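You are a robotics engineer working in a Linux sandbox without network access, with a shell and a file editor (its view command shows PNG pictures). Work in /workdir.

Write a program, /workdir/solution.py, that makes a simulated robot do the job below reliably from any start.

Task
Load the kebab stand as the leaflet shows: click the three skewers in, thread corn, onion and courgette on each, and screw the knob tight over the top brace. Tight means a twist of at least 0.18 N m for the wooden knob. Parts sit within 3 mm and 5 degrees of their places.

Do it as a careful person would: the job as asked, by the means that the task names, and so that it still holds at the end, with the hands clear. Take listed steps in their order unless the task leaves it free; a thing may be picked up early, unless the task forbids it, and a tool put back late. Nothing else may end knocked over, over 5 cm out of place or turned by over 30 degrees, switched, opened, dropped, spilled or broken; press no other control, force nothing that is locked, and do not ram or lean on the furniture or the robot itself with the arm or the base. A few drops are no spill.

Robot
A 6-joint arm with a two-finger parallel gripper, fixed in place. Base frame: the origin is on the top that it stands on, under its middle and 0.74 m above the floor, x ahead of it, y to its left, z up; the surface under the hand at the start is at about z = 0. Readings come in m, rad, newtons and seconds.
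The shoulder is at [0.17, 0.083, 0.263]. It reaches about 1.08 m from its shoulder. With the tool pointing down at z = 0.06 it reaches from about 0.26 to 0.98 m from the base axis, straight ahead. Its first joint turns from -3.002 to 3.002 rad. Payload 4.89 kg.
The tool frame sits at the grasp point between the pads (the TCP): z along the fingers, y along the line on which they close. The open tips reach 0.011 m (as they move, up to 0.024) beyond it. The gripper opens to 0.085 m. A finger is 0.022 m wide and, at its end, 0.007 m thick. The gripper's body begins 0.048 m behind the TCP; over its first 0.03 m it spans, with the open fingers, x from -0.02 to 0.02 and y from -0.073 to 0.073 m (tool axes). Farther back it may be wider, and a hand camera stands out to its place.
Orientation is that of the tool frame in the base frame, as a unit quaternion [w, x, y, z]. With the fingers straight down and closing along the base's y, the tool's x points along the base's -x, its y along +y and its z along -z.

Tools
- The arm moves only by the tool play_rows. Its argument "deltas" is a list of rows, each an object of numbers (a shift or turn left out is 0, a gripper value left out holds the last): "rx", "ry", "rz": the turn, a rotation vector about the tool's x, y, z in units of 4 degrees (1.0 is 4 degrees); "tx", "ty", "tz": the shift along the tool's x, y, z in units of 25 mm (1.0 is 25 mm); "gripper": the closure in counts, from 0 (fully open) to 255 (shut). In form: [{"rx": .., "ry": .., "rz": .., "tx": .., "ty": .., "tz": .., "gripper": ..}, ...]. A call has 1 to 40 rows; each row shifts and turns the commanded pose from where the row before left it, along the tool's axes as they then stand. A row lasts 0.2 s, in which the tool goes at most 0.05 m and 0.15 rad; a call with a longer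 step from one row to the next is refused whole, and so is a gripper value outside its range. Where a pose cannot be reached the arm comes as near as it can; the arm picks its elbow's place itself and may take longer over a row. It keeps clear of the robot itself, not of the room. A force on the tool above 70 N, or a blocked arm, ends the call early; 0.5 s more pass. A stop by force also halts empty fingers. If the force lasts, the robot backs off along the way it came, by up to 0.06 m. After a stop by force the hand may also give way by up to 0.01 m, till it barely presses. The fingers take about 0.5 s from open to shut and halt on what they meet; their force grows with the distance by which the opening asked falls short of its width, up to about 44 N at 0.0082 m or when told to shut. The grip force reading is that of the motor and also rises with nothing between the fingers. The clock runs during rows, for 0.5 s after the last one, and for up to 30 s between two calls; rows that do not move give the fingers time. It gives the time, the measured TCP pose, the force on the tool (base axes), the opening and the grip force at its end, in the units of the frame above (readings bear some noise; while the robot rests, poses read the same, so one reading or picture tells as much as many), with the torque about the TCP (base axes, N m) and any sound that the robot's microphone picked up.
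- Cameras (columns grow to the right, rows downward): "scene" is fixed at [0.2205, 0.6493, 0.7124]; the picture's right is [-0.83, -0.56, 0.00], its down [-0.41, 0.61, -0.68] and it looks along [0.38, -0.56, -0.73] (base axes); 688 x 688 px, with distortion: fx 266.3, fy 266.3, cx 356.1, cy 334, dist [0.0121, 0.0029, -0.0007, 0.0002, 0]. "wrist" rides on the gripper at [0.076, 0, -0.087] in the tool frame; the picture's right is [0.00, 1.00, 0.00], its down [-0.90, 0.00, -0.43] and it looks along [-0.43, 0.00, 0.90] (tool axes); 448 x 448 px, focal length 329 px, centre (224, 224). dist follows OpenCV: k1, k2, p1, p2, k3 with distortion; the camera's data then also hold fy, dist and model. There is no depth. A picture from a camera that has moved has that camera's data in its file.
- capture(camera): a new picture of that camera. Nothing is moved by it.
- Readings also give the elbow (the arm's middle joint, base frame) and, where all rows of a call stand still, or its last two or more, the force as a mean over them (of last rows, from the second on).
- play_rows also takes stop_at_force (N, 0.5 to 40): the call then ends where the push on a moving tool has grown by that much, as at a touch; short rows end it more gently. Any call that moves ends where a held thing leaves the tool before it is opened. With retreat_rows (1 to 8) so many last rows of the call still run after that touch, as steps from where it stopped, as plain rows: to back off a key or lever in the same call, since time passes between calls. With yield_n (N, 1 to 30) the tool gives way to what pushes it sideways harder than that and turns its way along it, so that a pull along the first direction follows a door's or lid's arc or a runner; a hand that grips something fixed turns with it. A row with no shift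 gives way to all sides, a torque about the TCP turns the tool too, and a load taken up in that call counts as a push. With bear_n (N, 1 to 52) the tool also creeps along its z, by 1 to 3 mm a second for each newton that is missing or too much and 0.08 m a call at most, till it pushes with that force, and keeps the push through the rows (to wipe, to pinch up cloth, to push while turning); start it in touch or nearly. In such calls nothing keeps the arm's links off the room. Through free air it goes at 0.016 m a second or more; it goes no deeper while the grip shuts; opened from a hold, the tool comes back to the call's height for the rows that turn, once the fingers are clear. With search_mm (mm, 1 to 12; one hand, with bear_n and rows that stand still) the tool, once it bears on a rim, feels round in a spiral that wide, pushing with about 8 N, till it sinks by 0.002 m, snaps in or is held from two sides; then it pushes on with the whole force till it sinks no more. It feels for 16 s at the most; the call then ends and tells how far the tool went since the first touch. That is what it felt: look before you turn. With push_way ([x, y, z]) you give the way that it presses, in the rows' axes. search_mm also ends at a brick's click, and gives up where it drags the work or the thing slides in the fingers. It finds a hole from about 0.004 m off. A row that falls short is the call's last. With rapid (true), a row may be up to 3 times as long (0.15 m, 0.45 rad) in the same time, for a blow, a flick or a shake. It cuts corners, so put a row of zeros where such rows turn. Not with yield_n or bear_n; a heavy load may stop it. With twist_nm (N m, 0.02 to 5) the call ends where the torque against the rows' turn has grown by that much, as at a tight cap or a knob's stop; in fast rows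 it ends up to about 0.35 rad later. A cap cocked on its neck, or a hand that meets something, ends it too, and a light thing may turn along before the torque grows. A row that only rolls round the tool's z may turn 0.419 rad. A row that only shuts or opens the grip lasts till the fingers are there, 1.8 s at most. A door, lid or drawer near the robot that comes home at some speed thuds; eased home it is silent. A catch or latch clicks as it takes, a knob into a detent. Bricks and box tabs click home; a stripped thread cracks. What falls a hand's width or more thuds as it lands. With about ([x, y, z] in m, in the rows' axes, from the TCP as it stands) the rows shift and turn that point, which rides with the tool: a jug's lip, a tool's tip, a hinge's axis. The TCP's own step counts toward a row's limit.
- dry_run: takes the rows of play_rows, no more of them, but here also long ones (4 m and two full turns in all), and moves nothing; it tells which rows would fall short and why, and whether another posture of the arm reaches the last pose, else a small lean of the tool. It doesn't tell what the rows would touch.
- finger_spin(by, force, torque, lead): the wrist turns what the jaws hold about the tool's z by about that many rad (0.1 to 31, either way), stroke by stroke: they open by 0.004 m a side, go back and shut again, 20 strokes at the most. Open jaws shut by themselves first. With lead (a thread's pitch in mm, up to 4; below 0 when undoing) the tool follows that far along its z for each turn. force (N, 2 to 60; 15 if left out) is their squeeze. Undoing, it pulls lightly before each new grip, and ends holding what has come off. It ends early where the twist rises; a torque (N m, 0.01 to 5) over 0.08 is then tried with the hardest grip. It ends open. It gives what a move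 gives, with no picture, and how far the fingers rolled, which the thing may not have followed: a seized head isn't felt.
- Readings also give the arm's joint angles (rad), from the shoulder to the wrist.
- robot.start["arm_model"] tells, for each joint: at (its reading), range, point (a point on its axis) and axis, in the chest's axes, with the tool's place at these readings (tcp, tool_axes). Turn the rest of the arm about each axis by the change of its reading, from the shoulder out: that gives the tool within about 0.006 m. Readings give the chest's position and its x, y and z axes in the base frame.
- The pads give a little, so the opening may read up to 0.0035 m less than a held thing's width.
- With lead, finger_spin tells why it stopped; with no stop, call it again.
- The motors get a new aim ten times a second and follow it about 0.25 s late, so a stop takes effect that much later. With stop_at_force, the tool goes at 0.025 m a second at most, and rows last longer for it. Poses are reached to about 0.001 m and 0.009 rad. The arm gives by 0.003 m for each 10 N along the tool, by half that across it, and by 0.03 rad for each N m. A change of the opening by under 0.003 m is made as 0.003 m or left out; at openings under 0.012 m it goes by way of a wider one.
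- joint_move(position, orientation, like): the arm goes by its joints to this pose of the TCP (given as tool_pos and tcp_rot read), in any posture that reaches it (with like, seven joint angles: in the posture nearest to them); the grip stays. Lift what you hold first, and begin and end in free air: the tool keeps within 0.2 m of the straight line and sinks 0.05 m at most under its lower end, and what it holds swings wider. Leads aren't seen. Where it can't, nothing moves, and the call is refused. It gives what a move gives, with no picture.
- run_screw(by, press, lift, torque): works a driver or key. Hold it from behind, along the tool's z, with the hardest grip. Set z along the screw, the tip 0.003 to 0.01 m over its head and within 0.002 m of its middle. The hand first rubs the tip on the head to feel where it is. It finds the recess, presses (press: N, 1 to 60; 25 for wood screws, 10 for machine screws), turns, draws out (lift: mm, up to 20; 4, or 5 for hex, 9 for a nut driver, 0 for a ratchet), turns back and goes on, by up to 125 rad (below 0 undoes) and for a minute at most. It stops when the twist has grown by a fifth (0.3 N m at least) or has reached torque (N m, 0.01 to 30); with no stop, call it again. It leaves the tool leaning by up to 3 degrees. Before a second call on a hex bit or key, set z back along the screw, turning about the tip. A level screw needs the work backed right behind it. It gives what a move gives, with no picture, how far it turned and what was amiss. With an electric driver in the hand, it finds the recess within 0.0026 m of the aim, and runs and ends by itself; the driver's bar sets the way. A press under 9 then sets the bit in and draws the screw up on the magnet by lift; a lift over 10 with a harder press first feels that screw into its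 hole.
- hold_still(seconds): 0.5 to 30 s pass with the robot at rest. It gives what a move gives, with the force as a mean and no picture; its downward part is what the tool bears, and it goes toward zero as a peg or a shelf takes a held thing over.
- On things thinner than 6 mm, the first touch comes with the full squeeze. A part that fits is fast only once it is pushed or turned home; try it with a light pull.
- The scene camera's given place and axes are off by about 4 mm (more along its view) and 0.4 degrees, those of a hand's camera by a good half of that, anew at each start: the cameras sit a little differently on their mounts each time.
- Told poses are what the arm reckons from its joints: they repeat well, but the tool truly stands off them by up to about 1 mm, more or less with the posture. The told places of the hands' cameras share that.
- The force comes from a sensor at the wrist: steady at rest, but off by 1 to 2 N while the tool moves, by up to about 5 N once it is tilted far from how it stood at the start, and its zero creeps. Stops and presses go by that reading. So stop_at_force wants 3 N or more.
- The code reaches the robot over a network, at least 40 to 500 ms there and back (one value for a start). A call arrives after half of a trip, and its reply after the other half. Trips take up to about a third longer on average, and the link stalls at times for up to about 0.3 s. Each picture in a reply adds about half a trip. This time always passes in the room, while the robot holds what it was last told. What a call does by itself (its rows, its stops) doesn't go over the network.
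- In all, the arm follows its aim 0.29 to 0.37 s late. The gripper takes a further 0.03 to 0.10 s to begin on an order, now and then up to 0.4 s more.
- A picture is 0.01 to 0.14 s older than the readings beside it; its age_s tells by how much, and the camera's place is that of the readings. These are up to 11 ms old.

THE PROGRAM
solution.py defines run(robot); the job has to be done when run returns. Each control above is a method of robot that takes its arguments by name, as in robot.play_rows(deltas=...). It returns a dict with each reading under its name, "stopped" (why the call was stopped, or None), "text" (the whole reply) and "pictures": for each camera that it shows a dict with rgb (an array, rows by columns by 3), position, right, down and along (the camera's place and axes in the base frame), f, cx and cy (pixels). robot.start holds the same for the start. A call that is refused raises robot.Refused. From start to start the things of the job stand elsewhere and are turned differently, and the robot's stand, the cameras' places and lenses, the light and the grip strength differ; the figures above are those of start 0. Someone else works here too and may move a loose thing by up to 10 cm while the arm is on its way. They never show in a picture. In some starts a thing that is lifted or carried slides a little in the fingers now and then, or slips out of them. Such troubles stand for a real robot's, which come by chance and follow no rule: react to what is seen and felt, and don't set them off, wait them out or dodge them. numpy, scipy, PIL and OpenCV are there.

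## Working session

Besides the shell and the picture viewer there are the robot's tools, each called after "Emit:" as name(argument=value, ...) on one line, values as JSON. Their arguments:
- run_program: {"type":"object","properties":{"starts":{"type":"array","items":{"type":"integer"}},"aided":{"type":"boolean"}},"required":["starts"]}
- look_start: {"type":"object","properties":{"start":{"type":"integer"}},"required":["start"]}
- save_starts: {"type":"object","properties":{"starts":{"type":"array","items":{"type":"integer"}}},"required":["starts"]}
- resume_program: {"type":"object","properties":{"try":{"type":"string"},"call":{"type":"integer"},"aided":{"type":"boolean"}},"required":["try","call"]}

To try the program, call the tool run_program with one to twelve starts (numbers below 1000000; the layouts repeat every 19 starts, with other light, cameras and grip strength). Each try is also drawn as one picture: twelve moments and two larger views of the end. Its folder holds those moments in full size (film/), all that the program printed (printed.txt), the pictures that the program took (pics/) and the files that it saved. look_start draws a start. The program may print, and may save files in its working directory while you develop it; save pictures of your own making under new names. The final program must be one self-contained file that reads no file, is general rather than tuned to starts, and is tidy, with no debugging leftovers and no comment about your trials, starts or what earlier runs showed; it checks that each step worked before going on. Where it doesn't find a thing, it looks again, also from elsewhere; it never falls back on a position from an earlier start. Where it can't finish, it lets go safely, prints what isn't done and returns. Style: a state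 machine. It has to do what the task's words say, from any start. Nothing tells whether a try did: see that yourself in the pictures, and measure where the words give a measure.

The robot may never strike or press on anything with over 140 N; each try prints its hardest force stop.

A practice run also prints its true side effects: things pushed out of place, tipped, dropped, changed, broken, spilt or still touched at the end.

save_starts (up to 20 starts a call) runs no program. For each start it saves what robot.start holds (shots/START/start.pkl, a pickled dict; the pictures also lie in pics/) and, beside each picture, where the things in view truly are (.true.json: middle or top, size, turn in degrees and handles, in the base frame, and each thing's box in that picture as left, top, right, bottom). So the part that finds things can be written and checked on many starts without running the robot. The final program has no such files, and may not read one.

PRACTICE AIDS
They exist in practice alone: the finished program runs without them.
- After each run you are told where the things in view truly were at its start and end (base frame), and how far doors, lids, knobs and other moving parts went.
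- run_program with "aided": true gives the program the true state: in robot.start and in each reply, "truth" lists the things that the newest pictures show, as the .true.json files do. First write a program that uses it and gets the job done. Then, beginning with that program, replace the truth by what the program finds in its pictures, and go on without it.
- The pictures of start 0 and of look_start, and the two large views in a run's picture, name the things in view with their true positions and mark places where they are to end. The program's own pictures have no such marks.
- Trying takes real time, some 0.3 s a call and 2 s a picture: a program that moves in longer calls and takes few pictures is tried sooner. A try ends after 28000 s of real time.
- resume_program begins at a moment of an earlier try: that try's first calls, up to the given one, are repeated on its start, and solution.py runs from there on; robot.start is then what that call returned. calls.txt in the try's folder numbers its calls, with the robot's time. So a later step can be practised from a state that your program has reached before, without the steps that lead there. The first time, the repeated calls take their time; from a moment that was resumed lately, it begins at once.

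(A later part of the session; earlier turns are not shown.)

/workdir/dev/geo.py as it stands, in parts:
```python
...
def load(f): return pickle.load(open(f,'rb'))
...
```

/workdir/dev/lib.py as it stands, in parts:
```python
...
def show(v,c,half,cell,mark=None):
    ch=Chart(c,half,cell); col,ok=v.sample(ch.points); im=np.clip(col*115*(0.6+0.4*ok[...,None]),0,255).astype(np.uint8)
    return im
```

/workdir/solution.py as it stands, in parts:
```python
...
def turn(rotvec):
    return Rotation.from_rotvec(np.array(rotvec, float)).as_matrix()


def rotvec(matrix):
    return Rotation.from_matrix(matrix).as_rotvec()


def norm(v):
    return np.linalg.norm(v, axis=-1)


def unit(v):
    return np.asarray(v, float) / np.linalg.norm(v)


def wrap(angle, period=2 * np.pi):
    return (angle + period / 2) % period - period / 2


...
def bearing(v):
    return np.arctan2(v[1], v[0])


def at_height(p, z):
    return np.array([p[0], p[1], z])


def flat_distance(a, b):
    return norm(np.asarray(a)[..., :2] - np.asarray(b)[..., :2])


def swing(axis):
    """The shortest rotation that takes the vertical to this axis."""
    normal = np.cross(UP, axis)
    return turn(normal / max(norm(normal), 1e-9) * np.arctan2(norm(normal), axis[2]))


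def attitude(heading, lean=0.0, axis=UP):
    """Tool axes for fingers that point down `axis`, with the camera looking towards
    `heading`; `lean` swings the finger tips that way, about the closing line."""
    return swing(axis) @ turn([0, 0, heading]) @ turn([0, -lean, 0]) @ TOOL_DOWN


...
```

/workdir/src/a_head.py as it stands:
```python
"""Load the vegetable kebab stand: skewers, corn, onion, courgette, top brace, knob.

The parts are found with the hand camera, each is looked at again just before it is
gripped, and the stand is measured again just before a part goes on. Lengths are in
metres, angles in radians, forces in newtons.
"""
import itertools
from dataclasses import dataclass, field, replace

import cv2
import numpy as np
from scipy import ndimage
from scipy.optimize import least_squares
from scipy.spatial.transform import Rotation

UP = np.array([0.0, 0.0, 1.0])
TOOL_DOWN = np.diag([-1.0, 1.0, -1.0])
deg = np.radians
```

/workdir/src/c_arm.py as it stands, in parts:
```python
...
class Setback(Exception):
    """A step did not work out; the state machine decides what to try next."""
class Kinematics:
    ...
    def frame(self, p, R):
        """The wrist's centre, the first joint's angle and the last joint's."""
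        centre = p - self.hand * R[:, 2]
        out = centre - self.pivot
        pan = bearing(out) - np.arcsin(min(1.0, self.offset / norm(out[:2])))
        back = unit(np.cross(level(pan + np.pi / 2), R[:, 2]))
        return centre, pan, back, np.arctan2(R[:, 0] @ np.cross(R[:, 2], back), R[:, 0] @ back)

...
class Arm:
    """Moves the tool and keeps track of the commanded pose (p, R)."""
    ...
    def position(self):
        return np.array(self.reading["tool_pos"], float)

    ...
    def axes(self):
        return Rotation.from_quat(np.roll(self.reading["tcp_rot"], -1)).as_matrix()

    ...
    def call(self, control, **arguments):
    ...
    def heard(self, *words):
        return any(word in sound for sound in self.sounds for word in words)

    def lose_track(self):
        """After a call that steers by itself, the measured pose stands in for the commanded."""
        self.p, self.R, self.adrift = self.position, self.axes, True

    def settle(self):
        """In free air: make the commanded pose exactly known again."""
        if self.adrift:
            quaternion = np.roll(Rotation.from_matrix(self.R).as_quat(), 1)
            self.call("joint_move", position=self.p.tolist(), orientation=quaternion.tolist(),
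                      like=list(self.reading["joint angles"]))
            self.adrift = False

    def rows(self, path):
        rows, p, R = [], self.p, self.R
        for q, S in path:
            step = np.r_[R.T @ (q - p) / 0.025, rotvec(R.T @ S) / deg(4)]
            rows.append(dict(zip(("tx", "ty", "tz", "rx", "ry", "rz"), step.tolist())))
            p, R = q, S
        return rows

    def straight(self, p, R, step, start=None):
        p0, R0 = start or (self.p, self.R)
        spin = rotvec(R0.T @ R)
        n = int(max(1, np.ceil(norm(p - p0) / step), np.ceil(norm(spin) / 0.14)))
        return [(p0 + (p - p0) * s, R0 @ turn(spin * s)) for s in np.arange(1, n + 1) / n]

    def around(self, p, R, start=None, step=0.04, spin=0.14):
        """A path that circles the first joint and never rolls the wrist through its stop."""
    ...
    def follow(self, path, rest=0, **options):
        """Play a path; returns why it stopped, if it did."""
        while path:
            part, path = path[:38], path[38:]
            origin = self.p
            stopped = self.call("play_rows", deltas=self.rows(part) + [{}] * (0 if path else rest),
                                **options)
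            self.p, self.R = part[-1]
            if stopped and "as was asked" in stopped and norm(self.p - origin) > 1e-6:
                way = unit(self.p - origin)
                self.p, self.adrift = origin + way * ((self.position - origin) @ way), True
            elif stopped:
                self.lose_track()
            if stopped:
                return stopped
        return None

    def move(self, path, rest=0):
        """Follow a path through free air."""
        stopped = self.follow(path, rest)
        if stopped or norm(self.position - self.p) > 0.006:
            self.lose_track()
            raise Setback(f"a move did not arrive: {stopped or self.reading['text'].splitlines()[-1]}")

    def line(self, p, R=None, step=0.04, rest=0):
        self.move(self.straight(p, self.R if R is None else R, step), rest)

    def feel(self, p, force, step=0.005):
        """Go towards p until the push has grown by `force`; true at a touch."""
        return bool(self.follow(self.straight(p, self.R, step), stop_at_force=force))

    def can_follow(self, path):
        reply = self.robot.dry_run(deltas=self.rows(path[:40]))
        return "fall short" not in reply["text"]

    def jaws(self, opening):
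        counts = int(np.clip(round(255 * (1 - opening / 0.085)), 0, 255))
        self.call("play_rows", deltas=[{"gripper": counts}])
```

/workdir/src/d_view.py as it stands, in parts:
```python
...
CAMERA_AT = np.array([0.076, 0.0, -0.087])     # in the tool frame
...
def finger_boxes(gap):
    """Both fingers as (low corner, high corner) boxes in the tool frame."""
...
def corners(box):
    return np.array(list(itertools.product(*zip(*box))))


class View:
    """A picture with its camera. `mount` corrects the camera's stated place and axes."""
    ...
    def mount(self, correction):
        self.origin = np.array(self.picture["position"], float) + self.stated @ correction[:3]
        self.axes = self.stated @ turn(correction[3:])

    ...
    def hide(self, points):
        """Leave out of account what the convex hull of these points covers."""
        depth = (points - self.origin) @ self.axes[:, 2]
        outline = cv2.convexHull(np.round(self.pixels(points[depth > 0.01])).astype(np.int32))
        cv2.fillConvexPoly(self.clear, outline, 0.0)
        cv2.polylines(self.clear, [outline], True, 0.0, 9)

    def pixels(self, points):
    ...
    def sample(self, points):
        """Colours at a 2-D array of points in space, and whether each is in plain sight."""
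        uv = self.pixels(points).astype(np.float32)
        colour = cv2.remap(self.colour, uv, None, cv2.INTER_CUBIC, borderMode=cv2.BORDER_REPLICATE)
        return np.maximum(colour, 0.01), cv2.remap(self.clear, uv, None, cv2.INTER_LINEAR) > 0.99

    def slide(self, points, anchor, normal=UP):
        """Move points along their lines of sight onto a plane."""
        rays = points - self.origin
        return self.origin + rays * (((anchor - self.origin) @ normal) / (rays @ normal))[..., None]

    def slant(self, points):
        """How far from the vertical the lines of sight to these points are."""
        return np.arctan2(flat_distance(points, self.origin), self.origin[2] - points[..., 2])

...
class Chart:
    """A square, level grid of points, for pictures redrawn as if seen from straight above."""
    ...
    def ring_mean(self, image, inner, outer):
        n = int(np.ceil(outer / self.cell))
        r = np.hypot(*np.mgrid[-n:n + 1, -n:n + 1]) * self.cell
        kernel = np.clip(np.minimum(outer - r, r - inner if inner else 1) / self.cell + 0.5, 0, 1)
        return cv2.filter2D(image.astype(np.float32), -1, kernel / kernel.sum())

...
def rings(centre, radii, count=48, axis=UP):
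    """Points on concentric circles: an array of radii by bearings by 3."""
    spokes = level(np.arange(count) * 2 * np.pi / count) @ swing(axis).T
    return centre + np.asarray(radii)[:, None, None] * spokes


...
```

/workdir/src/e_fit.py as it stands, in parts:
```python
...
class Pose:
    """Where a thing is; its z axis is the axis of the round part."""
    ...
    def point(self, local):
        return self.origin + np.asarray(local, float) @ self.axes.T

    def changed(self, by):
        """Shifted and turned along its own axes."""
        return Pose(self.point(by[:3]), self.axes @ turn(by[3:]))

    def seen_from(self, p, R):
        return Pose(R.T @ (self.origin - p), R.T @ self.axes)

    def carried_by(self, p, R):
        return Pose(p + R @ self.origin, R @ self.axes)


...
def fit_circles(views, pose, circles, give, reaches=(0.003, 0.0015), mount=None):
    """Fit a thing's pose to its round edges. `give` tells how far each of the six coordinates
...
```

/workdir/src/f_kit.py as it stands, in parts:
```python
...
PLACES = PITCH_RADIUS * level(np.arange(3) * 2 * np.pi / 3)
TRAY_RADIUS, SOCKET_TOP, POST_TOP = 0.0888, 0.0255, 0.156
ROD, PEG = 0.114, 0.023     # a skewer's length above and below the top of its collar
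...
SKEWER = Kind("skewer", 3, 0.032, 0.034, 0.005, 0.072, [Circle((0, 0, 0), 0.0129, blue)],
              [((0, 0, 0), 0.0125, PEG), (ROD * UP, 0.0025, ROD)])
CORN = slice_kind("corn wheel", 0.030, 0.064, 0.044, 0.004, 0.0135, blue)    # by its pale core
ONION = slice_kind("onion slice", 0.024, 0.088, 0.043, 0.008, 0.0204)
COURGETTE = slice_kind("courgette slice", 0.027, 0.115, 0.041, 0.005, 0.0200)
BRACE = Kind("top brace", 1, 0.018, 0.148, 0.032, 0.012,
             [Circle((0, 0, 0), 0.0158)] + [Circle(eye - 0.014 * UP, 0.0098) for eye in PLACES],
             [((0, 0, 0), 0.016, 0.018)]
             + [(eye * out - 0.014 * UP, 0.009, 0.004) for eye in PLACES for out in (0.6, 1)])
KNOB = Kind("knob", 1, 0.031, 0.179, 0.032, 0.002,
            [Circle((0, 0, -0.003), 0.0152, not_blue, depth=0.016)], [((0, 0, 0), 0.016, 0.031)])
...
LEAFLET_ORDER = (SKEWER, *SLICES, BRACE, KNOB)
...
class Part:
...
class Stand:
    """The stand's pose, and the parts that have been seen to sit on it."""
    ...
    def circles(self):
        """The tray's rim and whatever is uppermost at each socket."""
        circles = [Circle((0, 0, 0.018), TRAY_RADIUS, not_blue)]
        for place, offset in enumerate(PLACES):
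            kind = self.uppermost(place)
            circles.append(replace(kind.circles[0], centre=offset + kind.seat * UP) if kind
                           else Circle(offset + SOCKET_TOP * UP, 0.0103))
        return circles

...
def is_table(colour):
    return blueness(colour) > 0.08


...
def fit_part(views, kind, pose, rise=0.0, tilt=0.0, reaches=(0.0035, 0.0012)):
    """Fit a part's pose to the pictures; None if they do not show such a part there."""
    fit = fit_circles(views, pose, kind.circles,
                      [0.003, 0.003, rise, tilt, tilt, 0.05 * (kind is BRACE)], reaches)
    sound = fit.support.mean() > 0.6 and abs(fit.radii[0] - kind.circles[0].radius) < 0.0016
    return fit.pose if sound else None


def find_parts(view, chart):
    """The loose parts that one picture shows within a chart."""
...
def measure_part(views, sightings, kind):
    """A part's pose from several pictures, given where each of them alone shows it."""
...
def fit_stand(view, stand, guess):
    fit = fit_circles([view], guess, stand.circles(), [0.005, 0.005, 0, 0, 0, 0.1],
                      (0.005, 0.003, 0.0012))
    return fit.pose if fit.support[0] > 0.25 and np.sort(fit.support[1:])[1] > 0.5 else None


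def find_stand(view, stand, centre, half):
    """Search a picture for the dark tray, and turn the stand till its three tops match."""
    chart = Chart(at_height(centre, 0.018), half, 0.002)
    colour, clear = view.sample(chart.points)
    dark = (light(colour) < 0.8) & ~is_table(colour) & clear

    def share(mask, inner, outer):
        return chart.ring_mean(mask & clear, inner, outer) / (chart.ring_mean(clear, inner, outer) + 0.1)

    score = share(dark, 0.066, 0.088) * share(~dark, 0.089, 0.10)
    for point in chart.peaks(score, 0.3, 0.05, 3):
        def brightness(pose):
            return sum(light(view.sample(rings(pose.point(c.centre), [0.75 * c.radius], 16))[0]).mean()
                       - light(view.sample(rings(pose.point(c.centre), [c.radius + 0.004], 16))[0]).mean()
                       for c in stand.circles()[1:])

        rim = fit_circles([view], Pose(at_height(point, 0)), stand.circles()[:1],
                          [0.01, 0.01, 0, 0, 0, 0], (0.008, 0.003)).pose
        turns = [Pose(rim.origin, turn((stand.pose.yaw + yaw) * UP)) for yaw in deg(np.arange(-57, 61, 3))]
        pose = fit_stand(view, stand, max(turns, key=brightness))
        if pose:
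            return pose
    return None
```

```bash
cd /workdir && sed -i 's/TRAY_RADIUS, SOCKET_TOP, POST_TOP = 0.0888, 0.0255, 0.156/TRAY_RADIUS, SOCKET_TOP, POST_TOP = 0.0888, 0.0237, 0.156/; s/Circle((0, 0, 0.018), TRAY_RADIUS/Circle((0, 0, 0.016), TRAY_RADIUS/; s/at_height(centre, 0.018), half/at_height(centre, 0.016), half/; s/0.008, 0.0204)/0.008, 0.0202)/; s/0.0158)\]/0.0157)]/' src/f_kit.py && sed -i 's/^import itertools/import enum\nimport itertools/' src/a_head.py && cat > src/g_room.py <<'EOF'
# ---------------------------------------------------------------- keeping clear

class Room:
    """Whatever else stands on the table, taken as the space no picture has seen through."""

    HEIGHTS = np.arange(0.015, 0.29, 0.01)

    def __init__(self, scene, pivot):
        self.chart = Chart(at_height(pivot, 0), 1.1, 0.01)
        self.ground = self.chart.points
        colour, clear = scene.sample(self.ground)
        blue_cells = ndimage.binary_opening(is_table(colour) & clear, iterations=3)
        table = np.zeros(blue_cells.shape, np.uint8)
        if blue_cells.sum() > 1000:
            cv2.fillConvexPoly(table, cv2.convexHull(np.argwhere(blue_cells.T).astype(np.int32)), 1)
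        else:
            table[:] = 1
        self.table = table > 0
        self.seen = np.zeros_like(self.table)
        self.solid = np.array([ndimage.binary_dilation(self.table, iterations=12)] * len(self.HEIGHTS))
        self.exempt(pivot, 0.2)

    def exempt(self, centre, radius):
        """Leave out a spot that is accounted for in another way."""
        self.solid[:, flat_distance(self.ground, centre) < radius] = False

    def carve(self, view):
        """Clear the space through which the picture shows the table, wood or floor."""
        colour = cv2.GaussianBlur(view.colour, (0, 0), 1.0) + 0.01
        plain = is_table(colour) | (colour[..., 2] < 0.8 * np.minimum(colour[..., 0], colour[..., 1]))
        plain = cv2.morphologyEx(np.uint8(plain), cv2.MORPH_CLOSE, np.ones((4, 4)))
        plain = cv2.morphologyEx(plain, cv2.MORPH_OPEN, np.ones((17, 17)))
        plain = np.pad(cv2.erode(plain, np.ones((7, 7))) * view.clear > 0, 1)
        k, i, j = np.nonzero(self.solid)
        u, v = (view.pixels(self.ground[i, j] + self.HEIGHTS[k, None] * UP) + 1.5).astype(int).T
        self.solid[k, i, j] = ~plain[v.clip(0, len(plain) - 1), u.clip(0, len(plain[0]) - 1)]
        self.seen |= view.covers(self.ground)

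    def surface(self):
        """Points on the outside of what may be solid and stands on the table."""
        standing = self.solid.copy()
        standing[0] &= self.seen
        for k in range(1, len(standing)):
            standing[k] &= ndimage.binary_dilation(standing[k - 1])
        k, i, j = np.nonzero(standing & ~ndimage.binary_erosion(standing))
        return self.ground[i, j] + self.HEIGHTS[k, None] * UP


HAND_BOXES = [((-0.020, -0.045, -0.078), (0.020, 0.045, -0.048)),
              ((-0.045, -0.045, -0.290), (0.045, 0.045, -0.078)),
              ((0.030, -0.045, -0.125), (0.100, 0.045, -0.070))]
LINK_RADIUS = 0.05
LEANS = deg([0, -6, 6, -12, 12, -18, 18, -24, 24, -30, 30])
HEADINGS = deg(np.arange(0, 360, 10))


class Pilot:
    """Chooses poses and paths that are in reach and clear of a cloud of obstacle points."""

    def __init__(self, arm, obstacles, load=None):
        self.arm, self.obstacles, self.load = arm, obstacles, load

    def crowding(self, p, R, gap, margin, load=None):
        """Zero where hand, wrist and load have `margin` all round; 4 for each that touches."""
        links = self.arm.kin.links(p, R)
        if links is None:
            return np.inf
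        local = (self.obstacles - p) @ R
        local = local[(abs(local[:, :2]) < 0.11 + margin).all(1) & (local[:, 2] < 0.13)]
        gaps = []
        for low, high in finger_boxes(gap) + HAND_BOXES:
            beyond = np.maximum(low - local, local - high)
            gaps.append((norm(np.maximum(beyond, 0)) + np.minimum(beyond.max(1), 0)).min(initial=1))
        for top, radius, height in load.kind.body if load else ():
            near = (local - load.pose.point(top)) @ load.pose.axes
            gaps.append(np.maximum(norm(near[:, :2]) - radius,
                                   abs(near[:, 2] + height / 2) - height / 2).min(initial=1))
        tall = self.obstacles[self.obstacles[:, 2] > links[:, 2].min() - LINK_RADIUS - margin]
        gaps.append(norm(tall[:, None] - links).min(initial=1) - LINK_RADIUS)
        return (np.maximum(2 - 2 * np.array(gaps) / margin, 0) ** 2).sum()

    def over(self, p, R, z):
        """The point at height z above p, drawn inwards as far as the arm's reach demands."""
        inward = unit(at_height(self.arm.kin.pivot - p, 0))
        spots = (at_height(p, z) + shift * inward for shift in np.arange(0, 0.2, 0.005))
        return next((q for q in spots if self.arm.kin.links(q, R) is not None), at_height(p, z))

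    def route(self, p, R, then=()):
        """A path to a pose, crossing as low as is safe; None if the arm cannot follow it
        or the poses that are to come after it."""
        arm, options = self.arm, []
        lowest = max(arm.p[2], p[2])
        for z in [lowest] + [z for z in np.arange(0.16, 0.45, 0.04) if z > lowest + 0.015]:
            a, b = self.over(arm.p, arm.R, z), self.over(p, R, z)
            across = arm.around(b, R, (a, arm.R))
            path = arm.straight(a, arm.R, 0.04) + across + arm.straight(p, R, 0.04, (b, R))
            short = norm(b - a) < 0.02 and norm(rotvec(arm.R.T @ R)) < 0.1
            crowding = (max(self.crowding(*pose, arm.gap, 0.008 if short else 0.025, self.load)
                            for pose in across)
                        + max(self.crowding(*pose, arm.gap, 0.008, self.load) for pose in path))
            options.append((round(crowding, 1), z, path))
            if crowding < 0.5 and arm.can_follow(path + list(then)):
                return path
            if sum(option[0] < 0.5 for option in options) > 1:
                return None
        crowding, _, path = min(options, key=lambda option: option[:2])
        return path if 0.5 <= crowding < 4 and arm.can_follow(path + list(then)) else None

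    def go(self, poses):
        """Move to the first of these poses that is clear and can be reached."""
        clear = (pose for pose in poses if self.crowding(*pose, self.arm.gap, 0.025, self.load) < 0.5)
        for pose in itertools.islice(clear, 15):
            path = self.route(*pose)
            if path:
                return self.arm.move(path, rest=1)
        raise Setback("no way to the place to look from")

    def rank(self, options, gap, rise):
        """Sort (cost, p, R) options by their cost and by the crowding on the way down to them."""
        def total(cost, p, R):
            return cost + max(self.crowding(p + share * rise, R, gap, 0.014) for share in (0, 0.5, 1))

        heap = [(cost, n, False, p, R) for n, (cost, p, R) in enumerate(options)]
        heapq.heapify(heap)
        while heap:
            cost, n, final, p, R = heapq.heappop(heap)
            if not final:
                heapq.heappush(heap, (total(cost, p, R), n, True, p, R))
            elif cost < np.inf:
                yield cost, p, R


def viewpoints(target, heading, height, ahead=deg(10), side=0.0):
    """Tool poses, best first, from which the hand camera sees a point, `ahead` of its tool axis."""
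    for swerve, lift, lean in itertools.product(deg([0, 40, -40, 90, -90, 140, -140]),
                                                (0, 0.05, 0.1, 0.15), LEANS):
        R = attitude(heading + swerve, lean)
        sight = R @ [-np.sin(ahead), 0, np.cos(ahead)]
        camera = target + sight * (height + lift - CAMERA_AT[2] - target[2]) / sight[2]
        yield camera - R @ CAMERA_AT + side * R[:, 1], R
EOF
sed -i 's/^import itertools/import heapq\nimport itertools/' src/a_head.py
python3 - <<'EOF'
s=open('/workdir/src/d_view.py').read()
s=s.replace('''    def slide(self, points''','''    def covers(self, points):
        """Which of a 2-D array of points the picture shows well: not steeply, not at its edge."""
        inside = ndimage.binary_erosion(self.clear, iterations=14).astype(np.float32)
        shown = cv2.remap(inside, self.pixels(points).astype(np.float32), None, cv2.INTER_NEAREST)
        return (shown > 0) & (self.slant(points) < deg(42))

    def slide(self, points''')
open('/workdir/src/d_view.py','w').write(s)
s=open('/workdir/src/c_arm.py').read()
s=s.replace('''        reply = self.robot.dry_run(deltas=self.rows(path[:40]))
        return "fall short" not in reply["text"]''','''        thinned = path[::-int(np.ceil(len(path) / 40))][::-1]
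        try:
            return "fall short" not in self.robot.dry_run(deltas=self.rows(thinned))["text"]
        except self.robot.Refused:
            return False''')
s=s.replace('''        n = int(max(1, np.ceil(norm(p - p0) / step), np.ceil(norm(spin) / 0.14)))
''','''        n = int(np.ceil(max(norm(p - p0) / step, norm(spin) / 0.14) - 1e-4))
''')
open('/workdir/src/c_arm.py','w').write(s)
EOF
cat > src/h_job.py <<'EOF'
# ---------------------------------------------------------------- what is where

SURVEY_HEIGHT = 0.37
HOVER = 0.065               # the last look at a part is taken from this far above the grasp


class World:
    """The robot's picture of the table, kept up to date with the hand camera."""

    def __init__(self, arm):
        self.arm = arm
        self.room = Room(View(arm.robot.start["pictures"]["scene"]), arm.kin.pivot)
        self.mount = np.zeros(6)
        self.parts = []         # loose on the table
        self.rack = []          # the spots of the skewer rack's holes
        self.stand = None
        self.held = None        # the part in the hand, with its pose in the tool frame

    def pilot(self, without=None):
        """A pilot that knows of everything on the table but one thing."""
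        points = [thing.surface() for thing in (self.room, self.stand, *self.parts)
                  if thing and thing is not without]
        points += [surface(Pose(spot), [(0.024 * UP, 0.028, 0.0)]) for spot in self.rack]
        return Pilot(self.arm, np.vstack(points), self.held)

    def outward(self, point):
        return bearing(point - self.arm.kin.pivot)

    def carried(self):
        """Where the held part is now."""
        return self.held.pose.carried_by(self.arm.position, self.arm.axes)

    def capture(self):
        view = View(self.arm.robot.capture(camera="wrist")["pictures"]["wrist"], self.mount)
        for box in finger_boxes(self.arm.gap):
            view.hide(self.arm.position + corners(box) @ self.arm.axes.T)
        return view

    def look(self, poses):
        self.pilot().go(poses)
        return self.capture()

    def note_parts(self, view, centre, half):
        """Bring the list of loose parts up to date round a point; returns those seen."""
        self.room.carve(view)
        if self.stand and self.stand.loads:
            view.hide(self.stand.surface())
        found = find_parts(view, Chart(at_height(centre, 0.027), half, 0.0015))

        def outdated(part):
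            colour, clear = view.sample(rings(part.pose.origin, [0.008, 0.012], 12))
            return ((is_table(colour) & clear).mean() > 0.9
                    or any(flat_distance(part.pose.origin, new.pose.origin) < 0.025 for new in found))

        self.parts = [part for part in self.parts if not outdated(part)] + found
        for part in found:
            self.room.exempt(part.pose.origin, 0.075 if part.kind is BRACE else 0.04)
            if part.kind is SKEWER:
                spot = at_height(part.pose.origin, 0)
                self.rack = [old for old in self.rack if norm(old - spot) > 0.025] + [spot]
        return found

    def note_stand(self, view, centre, half):
        """Measure the stand where it was, or else search round a point; true if it is seen."""
        stand = self.stand or Stand(Pose(np.zeros(3)))
        pose = ((self.stand and fit_stand(view, stand, stand.pose))
                or find_stand(view, stand, centre, half))
        if pose:
            self.stand, stand.pose = stand, pose
            self.room.exempt(pose.origin, TRAY_RADIUS + 0.02)
        return bool(pose)

    def sweep(self, wanted):
        """Look over the table, outwards from the hand, for as long as `wanted` asks for it.
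        It takes the mask of unseen places and returns those that still matter."""
        room, arm = self.room, self.arm
        reach = flat_distance(room.ground, arm.kin.pivot)
        unseen = room.table & (reach > 0.2) & (reach < 1.05)
        for _ in range(24):
            gain = room.chart.ring_mean(wanted(unseen), 0, 0.19)
            if gain.max() < 0.03:
                return
            gain *= (reach > 0.28) * np.exp(-flat_distance(room.ground, arm.p) / 0.6)
            target = room.ground[np.unravel_index(gain.argmax(), gain.shape)]
            unseen &= flat_distance(room.ground, target) > 0.1
            try:
                view = self.look(viewpoints(target, self.outward(target), SURVEY_HEIGHT, deg(16)))
            except Setback:
                if arm.adrift:
                    raise
                continue
            self.note_stand(view, target, 0.33)
            self.note_parts(view, target, 0.33)
            unseen &= ~view.covers(room.ground)

    def watch_stand(self, heading):
        """Look down on the stand and measure it; returns the picture."""
        hang = -(self.held.surface() @ TOOL_DOWN)[:, 2].min() if self.held else 0.025
        for swerve, lift in ((0, 0), (0.6, 0.1), (-0.6, 0.15)):
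            before = at_height(self.stand.pose.origin, 0.05)
            view = self.look(viewpoints(before, heading + swerve, POST_TOP + 0.03 + hang + lift, deg(8)))
            masked = copy.copy(view)
            masked.clear = view.clear.copy()
            for cylinder in self.held.kind.body if self.held else ():
                masked.hide(surface(self.carried(), [cylinder]))
            if (self.note_stand(masked, before, 0.25)
                    and flat_distance(self.stand.pose.origin, before) < 0.03):
                return view
        raise Setback("the stand is not to be seen")


# ---------------------------------------------------------------- the job

State = enum.Enum("State", "SURVEY CALIBRATE CHOOSE LOCATE APPROACH GRASP SET_DOWN CARRY CLICK_IN "
                           "THREAD_ON SEAT_BRACE SCREW_ON VERIFY RECOVER GIVE_UP FINISH DONE")


def heading_of(R):
    return bearing(-R[:, 0])


class Job:
    """The state machine: each state is the method of its name and returns the next state."""

    def __init__(self, robot):
        self.arm = Arm(robot)
        self.world = World(self.arm)
        self.calibrated = False
        self.setbacks = 0
        self.part = None            # the one being fetched
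        self.sightings = []         # of that part: (picture, pose)
        self.grasp_pose = None
        self.place = None           # on the stand

    def run(self):
        state = State.SURVEY
        while state is not State.DONE:
            try:
                state = getattr(self, state.name.lower())()
            except Setback as why:
                print(f"{state.name.lower()}: {why}")
                self.setbacks += 1
                state = State.RECOVER if self.setbacks < 8 else State.GIVE_UP

    def still_to_load(self):
        done = len(self.world.stand.loads) if self.world.stand else 0
        return [kind for kind in LEAFLET_ORDER for _ in range(kind.count)][done:]

    def survey(self):
        """Find the stand and the parts, and see what is round them."""
        arm, world = self.arm, self.world
        todo = self.still_to_load()

        def wanted(unseen):
            have = [part.kind for part in world.parts]
            if not world.stand or any(have.count(kind) < todo.count(kind) for kind in todo):
                return unseen
            spots = np.array([thing.pose.origin for thing in (world.stand, *world.parts)])
            near = flat_distance(world.room.ground[:, :, None], spots).min(-1) < 0.15
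            return unseen & near & ~world.room.seen

        arm.line(world.pilot().over(arm.p, arm.R, max(arm.p[2], SURVEY_HEIGHT)))
        arm.settle()
        world.sweep(wanted)
        if not world.stand or todo[0] not in [part.kind for part in world.parts]:
            raise Setback(f"no {todo[0].name if world.stand else 'stand'} was found")
        return State.CHOOSE

    def calibrate(self):
        """Find how the camera really sits on the hand, from all sides of the empty stand."""
        world, stand = self.world, self.world.stand
        views, first = [], None
        for swerve, height in ((0, SURVEY_HEIGHT), (-115, 0.215), (0, 0.215), (115, 0.215)):
            centre = at_height(stand.pose.origin, SOCKET_TOP)
            views.append(world.look(viewpoints(centre, world.outward(centre) + deg(swerve), height)))
            if not world.note_stand(views[-1], centre, 0.25):
                raise Setback("the stand is not where it was")
            first = first or stand.pose
        fit = fit_circles(views, first, stand.circles(), [0.01, 0.01, 0, 0, 0, 0.1],
                          (0.006, 0.003, 0.0015), world.mount)
        if fit.support[1:].mean() < 0.8:
            raise Setback("the pictures of the stand disagree")
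        world.mount, stand.pose, self.calibrated = fit.mount, fit.pose, True
        return State.CHOOSE

    def choose(self):
        """Take up the leaflet's next step."""
        world, todo = self.world, self.still_to_load()
        if not todo:
            return State.FINISH
        parts = [part for part in world.parts if part.kind is todo[0]]
        if not parts or not world.stand:
            return State.SURVEY
        if not self.calibrated:
            return State.CALIBRATE
        self.part = min(parts, key=lambda part: next(self.grasps(part), [np.inf])[0])
        return State.LOCATE

    def grasps(self, part):
        """Ways to grip a part, best first: (cost, p, R)."""
        kind, axis = part.kind, part.pose.axis
        pinch = part.pose.origin + (kind.grip - 0.012) * axis
        outward = self.world.outward(pinch)
        options = []
        for heading, lean in itertools.product(HEADINGS, LEANS):
            R = attitude(heading, lean, axis)
            cost = (abs(lean) / deg(25) + 0.5 * (lean != 0) + 0.1 * abs(wrap(heading - outward)))
            options.append((cost, pinch - 0.012 * R[:, 2] + 0.008 * abs(np.sin(lean)) * axis, R))
        return self.world.pilot(without=part).rank(options, kind.width + 0.018, HOVER * axis)

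    def sight_part(self, view):
        """Find the wanted part in a picture, wherever it has got to."""
        old = self.part
        found = [part for part in self.world.note_parts(view, old.pose.origin, 0.15)
                 if part.kind is old.kind]
        if not found:
            return False
        self.part = min(found, key=lambda part: flat_distance(part.pose.origin, old.pose.origin))
        if flat_distance(self.part.pose.origin, old.pose.origin) > 0.015:
            self.sightings = []
        self.sightings.append((view, self.part.pose))
        return True

    def locate(self):
        """Look down on the part, and from elsewhere if it does not show."""
        world, centre = self.world, self.part.pose.origin
        _, _, R = next(self.grasps(self.part), (0, 0, attitude(world.outward(centre))))
        self.sightings = []
        for swerve, height, side in ((0, 0.20, 0.05), (0.8, 0.28, -0.06), (-0.8, 0.28, 0.06)):
            if self.sight_part(world.look(viewpoints(centre, heading_of(R) + swerve, height, deg(5), side))):
                return State.APPROACH
            if self.part not in world.parts:
                break
        world.parts = [part for part in world.parts if part is not self.part]
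        raise Setback(f"the {self.part.kind.name} is not where it was")

    def approach(self):
        """Hover over the part in line with the grasp, and measure it from there."""
        arm, world, kind = self.arm, self.world, self.part.kind
        arm.jaws(kind.width + 0.018)
        if len(self.sightings) < 2:
            self.part.pose = Pose(self.part.pose.origin, turn(self.part.pose.yaw * UP))
        for _ in range(4):
            planned, pilot = self.part.pose, world.pilot()
            for _, p, R in itertools.islice(self.grasps(self.part), 40):
                path = pilot.route(p + HOVER * planned.axis, R, then=[(p, R)])
                if path:
                    break
            else:
                raise Setback(f"the {kind.name} is out of reach")
            arm.move(path, rest=1)
            if not self.sight_part(world.capture()):
                raise Setback(f"the {kind.name} has gone")
            if len(self.sightings) < 2:
                return State.LOCATE
            pose = measure_part(*zip(*self.sightings), kind)
            if not pose:
                raise Setback(f"the pictures of the {kind.name} disagree")
            self.part.pose = pose
            if norm(pose.origin - planned.origin) < 0.012 and norm(pose.axis - planned.axis) < deg(4):
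                change = swing(pose.axis) @ swing(planned.axis).T
                self.grasp_pose = pose.origin + change @ (p - planned.origin), change @ R
                return State.GRASP
        raise Setback(f"the {kind.name} does not keep still")

    def grasp(self):
        arm, world, part = self.arm, self.world, self.part
        kind, axis = part.kind, part.pose.axis
        p, R = self.grasp_pose
        arm.line(p + 0.045 * axis + 0.015 * axis * (kind is SKEWER), R)
        if arm.feel(p, 8):
            raise Setback(f"the fingers met something on the way to the {kind.name}")
        arm.jaws(kind.width - 0.005)
        if not -0.0045 < arm.gap - kind.width < 0.003:
            raise Setback(f"the fingers closed to {arm.gap:.4f} m on the {kind.name}")
        pose = part.pose.seen_from(arm.position, arm.axes)
        pose.origin[1] = 0
        world.held = Part(kind, pose)
        world.parts.remove(part)
        arm.line(p + 0.04 * axis, step=0.012)
        leaning = -pose.axis[2] < np.cos(deg(3))
        return State.SET_DOWN if kind is KNOB and leaning else State.CARRY

    def tool_pose(self, pose):
        """Where the tool has to be for the held part to have this pose."""
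        held = self.world.held.pose
        R = pose.axes @ held.axes.T
        return pose.origin - R @ held.origin, R

    def lower(self, z, force, step=0.005):
        """Feel the held part down to a height; returns by how much it stays above it."""
        arm = self.arm
        origin = self.world.held.pose.carried_by(arm.p, arm.R).origin
        arm.feel(arm.p + (z - origin[2]) * UP, force, step)
        return self.world.carried().origin[2] - z

    def release(self):
        """Open the fingers and lift them clear."""
        arm, world = self.arm, self.world
        arm.jaws(world.held.kind.width + 0.014)
        world.held = None
        arm.line(world.pilot().over(arm.p, arm.R, arm.p[2] + 0.08), step=0.025)
        arm.settle()

    def set_down(self):
        """Stand the held part on a free spot in easy reach, to be gripped afresh."""
        arm, world = self.arm, self.world
        kind, room, pilot = world.held.kind, world.room, world.pilot()
        free = room.seen & room.table & ~room.wood
        free = ndimage.binary_erosion(free, iterations=5)
        reach = flat_distance(room.ground, arm.kin.pivot)
        spots = room.ground[free & (reach > 0.38) & (reach < 0.82)]
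        space = np.minimum(KDTree(pilot.obstacles[:, :2]).query(spots[:, :2])[0], 0.09)
        for spot in spots[np.argsort(0.05 * flat_distance(spots, arm.p) - space)[:200:20]]:
            poses = [Pose(spot + kind.top * UP, turn(yaw * UP)) for yaw in HEADINGS]
            options = [(norm(rotvec(arm.R.T @ R)) / 5, p, R) for p, R in map(self.tool_pose, poses)]
            for _, p, R in itertools.islice(pilot.rank(options, kind.width + 0.014, HOVER * UP), 3):
                path = pilot.route(p + 0.02 * UP, R, then=[(p, R)])
                if path:
                    arm.move(path)
                    self.lower(kind.top - 0.003, 4, 0.003)
                    self.part = Part(kind, Pose(at_height(spot, kind.top)))
                    world.parts.append(self.part)
                    self.release()
                    return State.LOCATE
        raise Setback(f"there is no free spot for the {kind.name}")

    def placings(self):
        """Ways to hold the part over a place that is ready for it, best first: (cost, p, R)."""
        world, stand, kind = self.world, self.world.stand, self.world.held.kind
        yaws = np.arange(3) * 2 * np.pi / 3 if kind is BRACE else HEADINGS
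        seat = stand.seat(kind, self.place)
        inward = bearing(stand.pose.origin - seat.origin)
        options = []
        for yaw in yaws:
            p, R = self.tool_pose(seat.changed(np.r_[0, 0, 0, yaw * UP]))
            cost = 0.1 * abs(self.arm.kin.frame(p, R)[3])
            if self.place is not None:
                cost += 0.2 * abs(wrap(heading_of(R) - inward))
            options.append((cost, at_height(p, max(p[2], 0.105)), R))
        return world.pilot().rank(options, kind.width + 0.014, 0.08 * UP)

    def carry(self):
        """Bring the part over its place, measuring the stand on the way."""
        arm, world, stand = self.arm, self.world, self.world.stand
        kind = world.held.kind
        self.place = None
        if kind.count == 3:
            self.place = next(k for k in range(3) if (kind, k) not in stand.loads)
        _, _, R = next(self.placings(), (0, 0, arm.R))
        view = world.watch_stand(heading_of(R))
        self.check_grip(view)
        pilot = world.pilot()
        for _, p, R in itertools.islice(self.placings(), 12):
            bottom = (p + world.held.surface() @ R.T)[:, 2].min()
            path = pilot.route(p + (POST_TOP + 0.015 - bottom) * UP, R, then=[(p, R)])
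            if path:
                arm.move(path)
                return {SKEWER: State.CLICK_IN, BRACE: State.SEAT_BRACE,
                        KNOB: State.SCREW_ON}.get(kind, State.THREAD_ON)
        raise Setback("the place on the stand is out of reach")

    def check_grip(self, view):
        pass

    def click_in(self):
        """Put the peg into its socket, and press on the skewer's point with the palm."""
        arm, world = self.arm, self.world
        arm.line(arm.p + (SOCKET_TOP + PEG + 0.012 - world.carried().origin[2]) * UP)
        if self.lower(SKEWER.seat - 0.003, 8, 0.003) > 0.010:
            raise Setback("the skewer's peg missed its socket")
        rod = world.carried()
        if -arm.R[2, 2] < np.cos(deg(3)):
            arm.jaws(0.02)
            arm.line(at_height(rod.origin, SKEWER.seat + SKEWER.grip + 0.004), attitude(heading_of(arm.R)))
            arm.jaws(0)
        arm.sounds.clear()
        arm.feel(at_height(arm.p, 0.085), 40, 0.002)
        if not arm.heard("snap", "click"):
            arm.call("play_rows", deltas=[{}] * 8, bear_n=52)
            arm.lose_track()
        arm.line(arm.p + 0.001 * UP)
        self.release()
        return State.VERIFY

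    def thread_on(self):
        """Lower the slice over the skewer as far as the palm allows, and let it slide home."""
        arm, world = self.arm, self.world
        kind, tip = world.held.kind, SKEWER.seat + ROD
        lowest = max(kind.seat + 0.001, world.carried().origin[2] - arm.position[2] + 0.105)
        if lowest + self.lower(lowest, 5) - kind.depth > tip - 0.014:
            raise Setback(f"the {kind.name} did not go onto its skewer")
        self.release()
        return State.VERIFY

    def seat_brace(self):
        if self.lower(BRACE.seat - 0.003, 6, 0.003) > 0.006:
            raise Setback("the brace did not go down over the post and the skewers")
        self.release()
        return State.VERIFY

    def screw_on(self):
        return State.DONE

    def verify(self):
        """Look whether the part sits where it should."""
        world, stand, kind = self.world, self.world.stand, self.part.kind
        stand.loads.append((kind, self.place))
        view = world.watch_stand(heading_of(self.arm.R))
        seat = stand.seat(kind, self.place)
        fit = fit_circles([view], seat, kind.circles[:1], [0.002, 0.002, 0, 0, 0, 0])
        print(kind.name, fit.support, fit.radii, (fit.pose.origin - seat.origin).round(4))
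        self.setbacks = 0
        return State.CHOOSE

    def recover(self):
        return State.GIVE_UP

    def give_up(self):
        print("Not done:", ", ".join(kind.name for kind in self.still_to_load()))
        return State.DONE

    def finish(self):
        return State.DONE


def run(robot):
    Job(robot).run()
EOF
sed -i 's/^import enum/import copy\nimport enum/; s/^from scipy.spatial.transform/from scipy.spatial import KDTree\nfrom scipy.spatial.transform/' src/a_head.py
python3 - <<'EOF'
s=open('/workdir/src/g_room.py').read()
s=s.replace("        self.seen = np.zeros_like(self.table)\n","        self.seen = np.zeros_like(self.table)\n        self.bare = np.zeros_like(self.table)      # where the table top itself has been seen\n")
s=s.replace("        self.seen |= view.covers(self.ground)\n","        covered = view.covers(self.ground)\n        self.seen |= covered\n        self.bare |= covered & is_table(view.sample(self.ground)[0])\n")
open('/workdir/src/g_room.py','w').write(s)
s=open('/workdir/src/h_job.py').read()
s=s.replace("        free = room.seen & room.table & ~room.wood\n        free = ndimage.binary_erosion(free, iterations=5)\n","        free = ndimage.binary_erosion(room.bare & room.table, iterations=6)\n")
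open('/workdir/src/h_job.py','w').write(s)
EOF
cat > dev/tail.py <<'EOF'

# ---- development logging (not part of the final program)
import pickle as _pk, time as _tm, traceback as _tb
_LOG=[]; _J=[None]; _S=['']
def _say(*a): print(*a,file=_F,flush=True)
class _Proxy:
    def __init__(s,r): s._r=r; s.start=r.start; s.Refused=r.Refused; s.n=0
    def __getattr__(s,k):
        f=getattr(s._r,k)
        def g(**kw):
            r=f(**kw); s.n+=1; j=_J[0]
            if k=='capture':
                a=j.arm; w=j.world
                _LOG.append(dict(n=s.n,tag=_S[0],pic=dict(r['pictures']['wrist']),p=a.position,R=a.axes,gap=a.gap,truth=r.get('truth'),mount=w.mount.copy(),
                   held=w.held and (w.held.kind.name,w.held.pose.origin,w.held.pose.axes),stand=w.stand and (w.stand.pose.origin,w.stand.pose.axes,[(k.name,p) for k,p in w.stand.loads])))
                _say('  #%d pic %d'%(s.n,len(_LOG)-1))
            elif k=='dry_run':
                if 'fall short' in r['text']: _say('  #%d dry: %s'%(s.n,r['text'][:170].replace('\n',' ')))
            else:
                _say('  #%d %s n=%d %s t=%.0f p=%s F=%s T=%s gap=%.4f %s %s'%(s.n,k[:5],len(kw.get('deltas',[])),{a:b for a,b in kw.items() if a not in('deltas','position','orientation','like')} or '',r['t'],r['tool_pos'],np.round(r['ft_force'],1).tolist(),np.round(r['ft_torque'],2).tolist(),r['finger_gap'],r.get('heard') or '',(r['stopped'] or '')[:150]))
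            return r
        return g
def _wrap(name):
    f=getattr(Job,name)
    def g(self):
        _S[0]=name; _say(name.upper(),'cpu=%.0f'%_tm.process_time(),self.part and (self.part.kind.name,self.part.pose.origin.round(4).tolist(),round(np.degrees(self.part.pose.tilt),1)))
        try: return f(self)
        except Setback as e: _say('  SETBACK',e); raise
    setattr(Job,name,g)
for _s in State:
    if _s is not State.DONE: _wrap(_s.name.lower())
def run(robot):
    global _F
    _F=open('log.txt','w'); j=_J[0]=Job(_Proxy(robot))
    try:
        if '_prepare' in globals(): _prepare(j)
        else: j.run()
    except Exception: print(_tb.format_exc()[-1500:])
    _say('END cpu=%.0f'%_tm.process_time(),'mount',j.world.mount.round(4))
    w=j.world
    _pk.dump(dict(log=_LOG,room=w.room.surface(),parts=[(p.kind.name,p.pose.origin) for p in w.parts],table=w.room.table,seen=w.room.seen),open('data.pkl','wb'))
EOF
cat > dev/build.sh <<'EOF'
#!/bin/bash
cd /workdir; python3 - "$@" <<'PY'
import glob,sys
parts=[open(f).read().strip('\n') for f in sorted(glob.glob('src/[a-z]_*.py'))]
s='\n\n\n'.join(parts)+'\n'
if sys.argv[1:]!=['final']:
    s+=open('dev/tail.py').read()
    for f in sys.argv[1:]: s+=open(f).read()
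open('solution.py','w').write(s); compile(s,'solution.py','exec')
PY
EOF
chmod +x dev/build.sh; dev/build.sh; wc -l solution.py
```

```text
1361 solution.py
```

Emit:
run_program(starts=[9,14], aided=true)

```text
start 9: the program ran to its end; ended at 93 s after 56 calls; force stops 0; side effects: kb skewer2 is still touched; picture: runs/012_start9/film.png
truly, at the start (base frame, m): kebab stand middle [0.581, -0.28, 0.078], turned 177.0 degrees; corn wheel middle [0.343, -0.275, 0.023], turned 149.0 degrees; corn wheel middle [0.32, -0.027, 0.015], turned -129.0 degrees; corn wheel middle [0.563, -0.084, 0.015], turned -54.0 degrees; onion slice middle [0.236, -0.2, 0.018], turned 62.0 degrees; onion slice middle [0.525, -0.421, 0.012], turned -25.0 degrees; onion slice middle [0.434, -0.087, 0.012], turned 64.0 degrees; courgette slice middle [0.226, -0.32, 0.018], turned 123.0 degrees; courgette slice middle [0.447, -0.272, 0.022], turned -116.0 degrees; courgette slice middle [0.403, -0.387, 0.022], turned -138.0 degrees; top brace middle [0.788, -0.166, 0.009], turned 39.0 degrees; steel skewer middle [0.76, -0.3, 0.078], turned 176.0 degrees; steel skewer middle [0.756, -0.354, 0.078], turned 176.0 degrees; steel skewer middle [0.752, -0.409, 0.078], turned 176.0 degrees; wooden knob middle [0.67, -0.089, 0.016], turned 89.0 degrees; vegetable board middle [0.353, -0.28, 0.004], turned 180.0 degrees
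truly, at the end (base frame, m): kebab stand middle [0.581, -0.28, 0.078], turned 177.0 degrees; corn wheel middle [0.343, -0.275, 0.023], turned 149.0 degrees; corn wheel middle [0.32, -0.027, 0.015], turned -129.0 degrees; corn wheel middle [0.563, -0.084, 0.015], turned -54.0 degrees; onion slice middle [0.236, -0.2, 0.018], turned 62.0 degrees; onion slice middle [0.525, -0.421, 0.012], turned -25.0 degrees; onion slice middle [0.434, -0.087, 0.012], turned 64.0 degrees; courgette slice middle [0.226, -0.32, 0.018], turned 123.0 degrees; courgette slice middle [0.447, -0.272, 0.022], turned -116.0 degrees; courgette slice middle [0.403, -0.387, 0.022], turned -138.0 degrees; top brace middle [0.788, -0.166, 0.009], turned 39.0 degrees; steel skewer middle [0.76, -0.3, 0.078], turned 177.0 degrees; steel skewer middle [0.756, -0.355, 0.078], turned 176.0 degrees; steel skewer middle [0.626, -0.309, 0.08], turned 83.0 degrees; wooden knob middle [0.67, -0.089, 0.016], turned 89.0 degrees; skewer block middle [0.757, -0.355, 0.012], turned 176.0 degrees
click_in: a move did not arrive: chest axes: [[1.0, 0.0, 0.0007], [0.0, 1.0, -0.0003], [-0.0007, 0.0003, 1.0]]
Not done: skewer, skewer, skewer, corn wheel, corn wheel, corn wheel, onion slice, onion slice, onion slice, courgette slice, courgette slice, courgette slice, top brace, knob

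start 14: the program ran to its end; ended at 112 s after 60 calls; force stops 0; side effects: kb skewer0 is still touched; picture: runs/012_start14/film.png
truly, at the start (base frame, m): kebab stand middle [0.214, 0.589, 0.078], turned 89.0 degrees; corn wheel middle [0.424, 0.293, 0.015], turned -57.0 degrees; corn wheel middle [0.382, 0.648, 0.015], turned -106.0 degrees; corn wheel middle [0.412, 0.565, 0.015], turned 133.0 degrees; onion slice middle [0.273, 0.456, 0.02], turned -26.0 degrees; onion slice middle [0.226, 0.209, 0.012], turned 88.0 degrees; onion slice middle [0.369, 0.16, 0.012], turned 79.0 degrees; courgette slice middle [0.144, 0.362, 0.022], turned 120.0 degrees; courgette slice middle [0.284, 0.371, 0.022], turned 73.0 degrees; courgette slice middle [0.347, 0.453, 0.022], turned 114.0 degrees; top brace middle [0.109, 0.807, 0.009], turned -158.0 degrees; steel skewer middle [0.306, 0.762, 0.078], turned -106.0 degrees; steel skewer middle [0.358, 0.747, 0.078], turned -106.0 degrees; steel skewer middle [0.411, 0.732, 0.078], turned -106.0 degrees; wooden knob middle [0.299, 0.832, 0.016], turned 135.0 degrees; vegetable board middle [0.25, 0.361, 0.004], turned -93.0 degrees
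truly, at the end (base frame, m): kebab stand middle [0.214, 0.589, 0.078], turned 89.0 degrees; corn wheel middle [0.382, 0.648, 0.015], turned -106.0 degrees; onion slice middle [0.273, 0.456, 0.02], turned -26.0 degrees; onion slice middle [0.226, 0.209, 0.012], turned 88.0 degrees; onion slice middle [0.369, 0.16, 0.012], turned 79.0 degrees; courgette slice middle [0.144, 0.362, 0.022], turned 120.0 degrees; courgette slice middle [0.284, 0.371, 0.022], turned 73.0 degrees; top brace middle [0.109, 0.807, 0.009], turned -158.0 degrees; steel skewer middle [0.267, 0.588, 0.08], turned 148.0 degrees; steel skewer middle [0.357, 0.748, 0.078], turned -106.0 degrees; steel skewer middle [0.41, 0.733, 0.078], turned -106.0 degrees; wooden knob middle [0.299, 0.832, 0.016], turned 135.0 degrees; skewer block middle [0.357, 0.748, 0.012], turned -106.0 degrees; vegetable board middle [0.25, 0.361, 0.004], turned -93.0 degrees; leaflet middle [0.564, 0.555, 0.133], turned -90.0 degrees
click_in: a move did not arrive: chest axes: [[1.0, 0.0, 0.0003], [0.0, 1.0, 0.0006], [-0.0003, -0.0006, 1.0]]
Not done: skewer, skewer, skewer, corn wheel, corn wheel, corn wheel, onion slice, onion slice, onion slice, courgette slice, courgette slice, courgette slice, top brace, knob
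```

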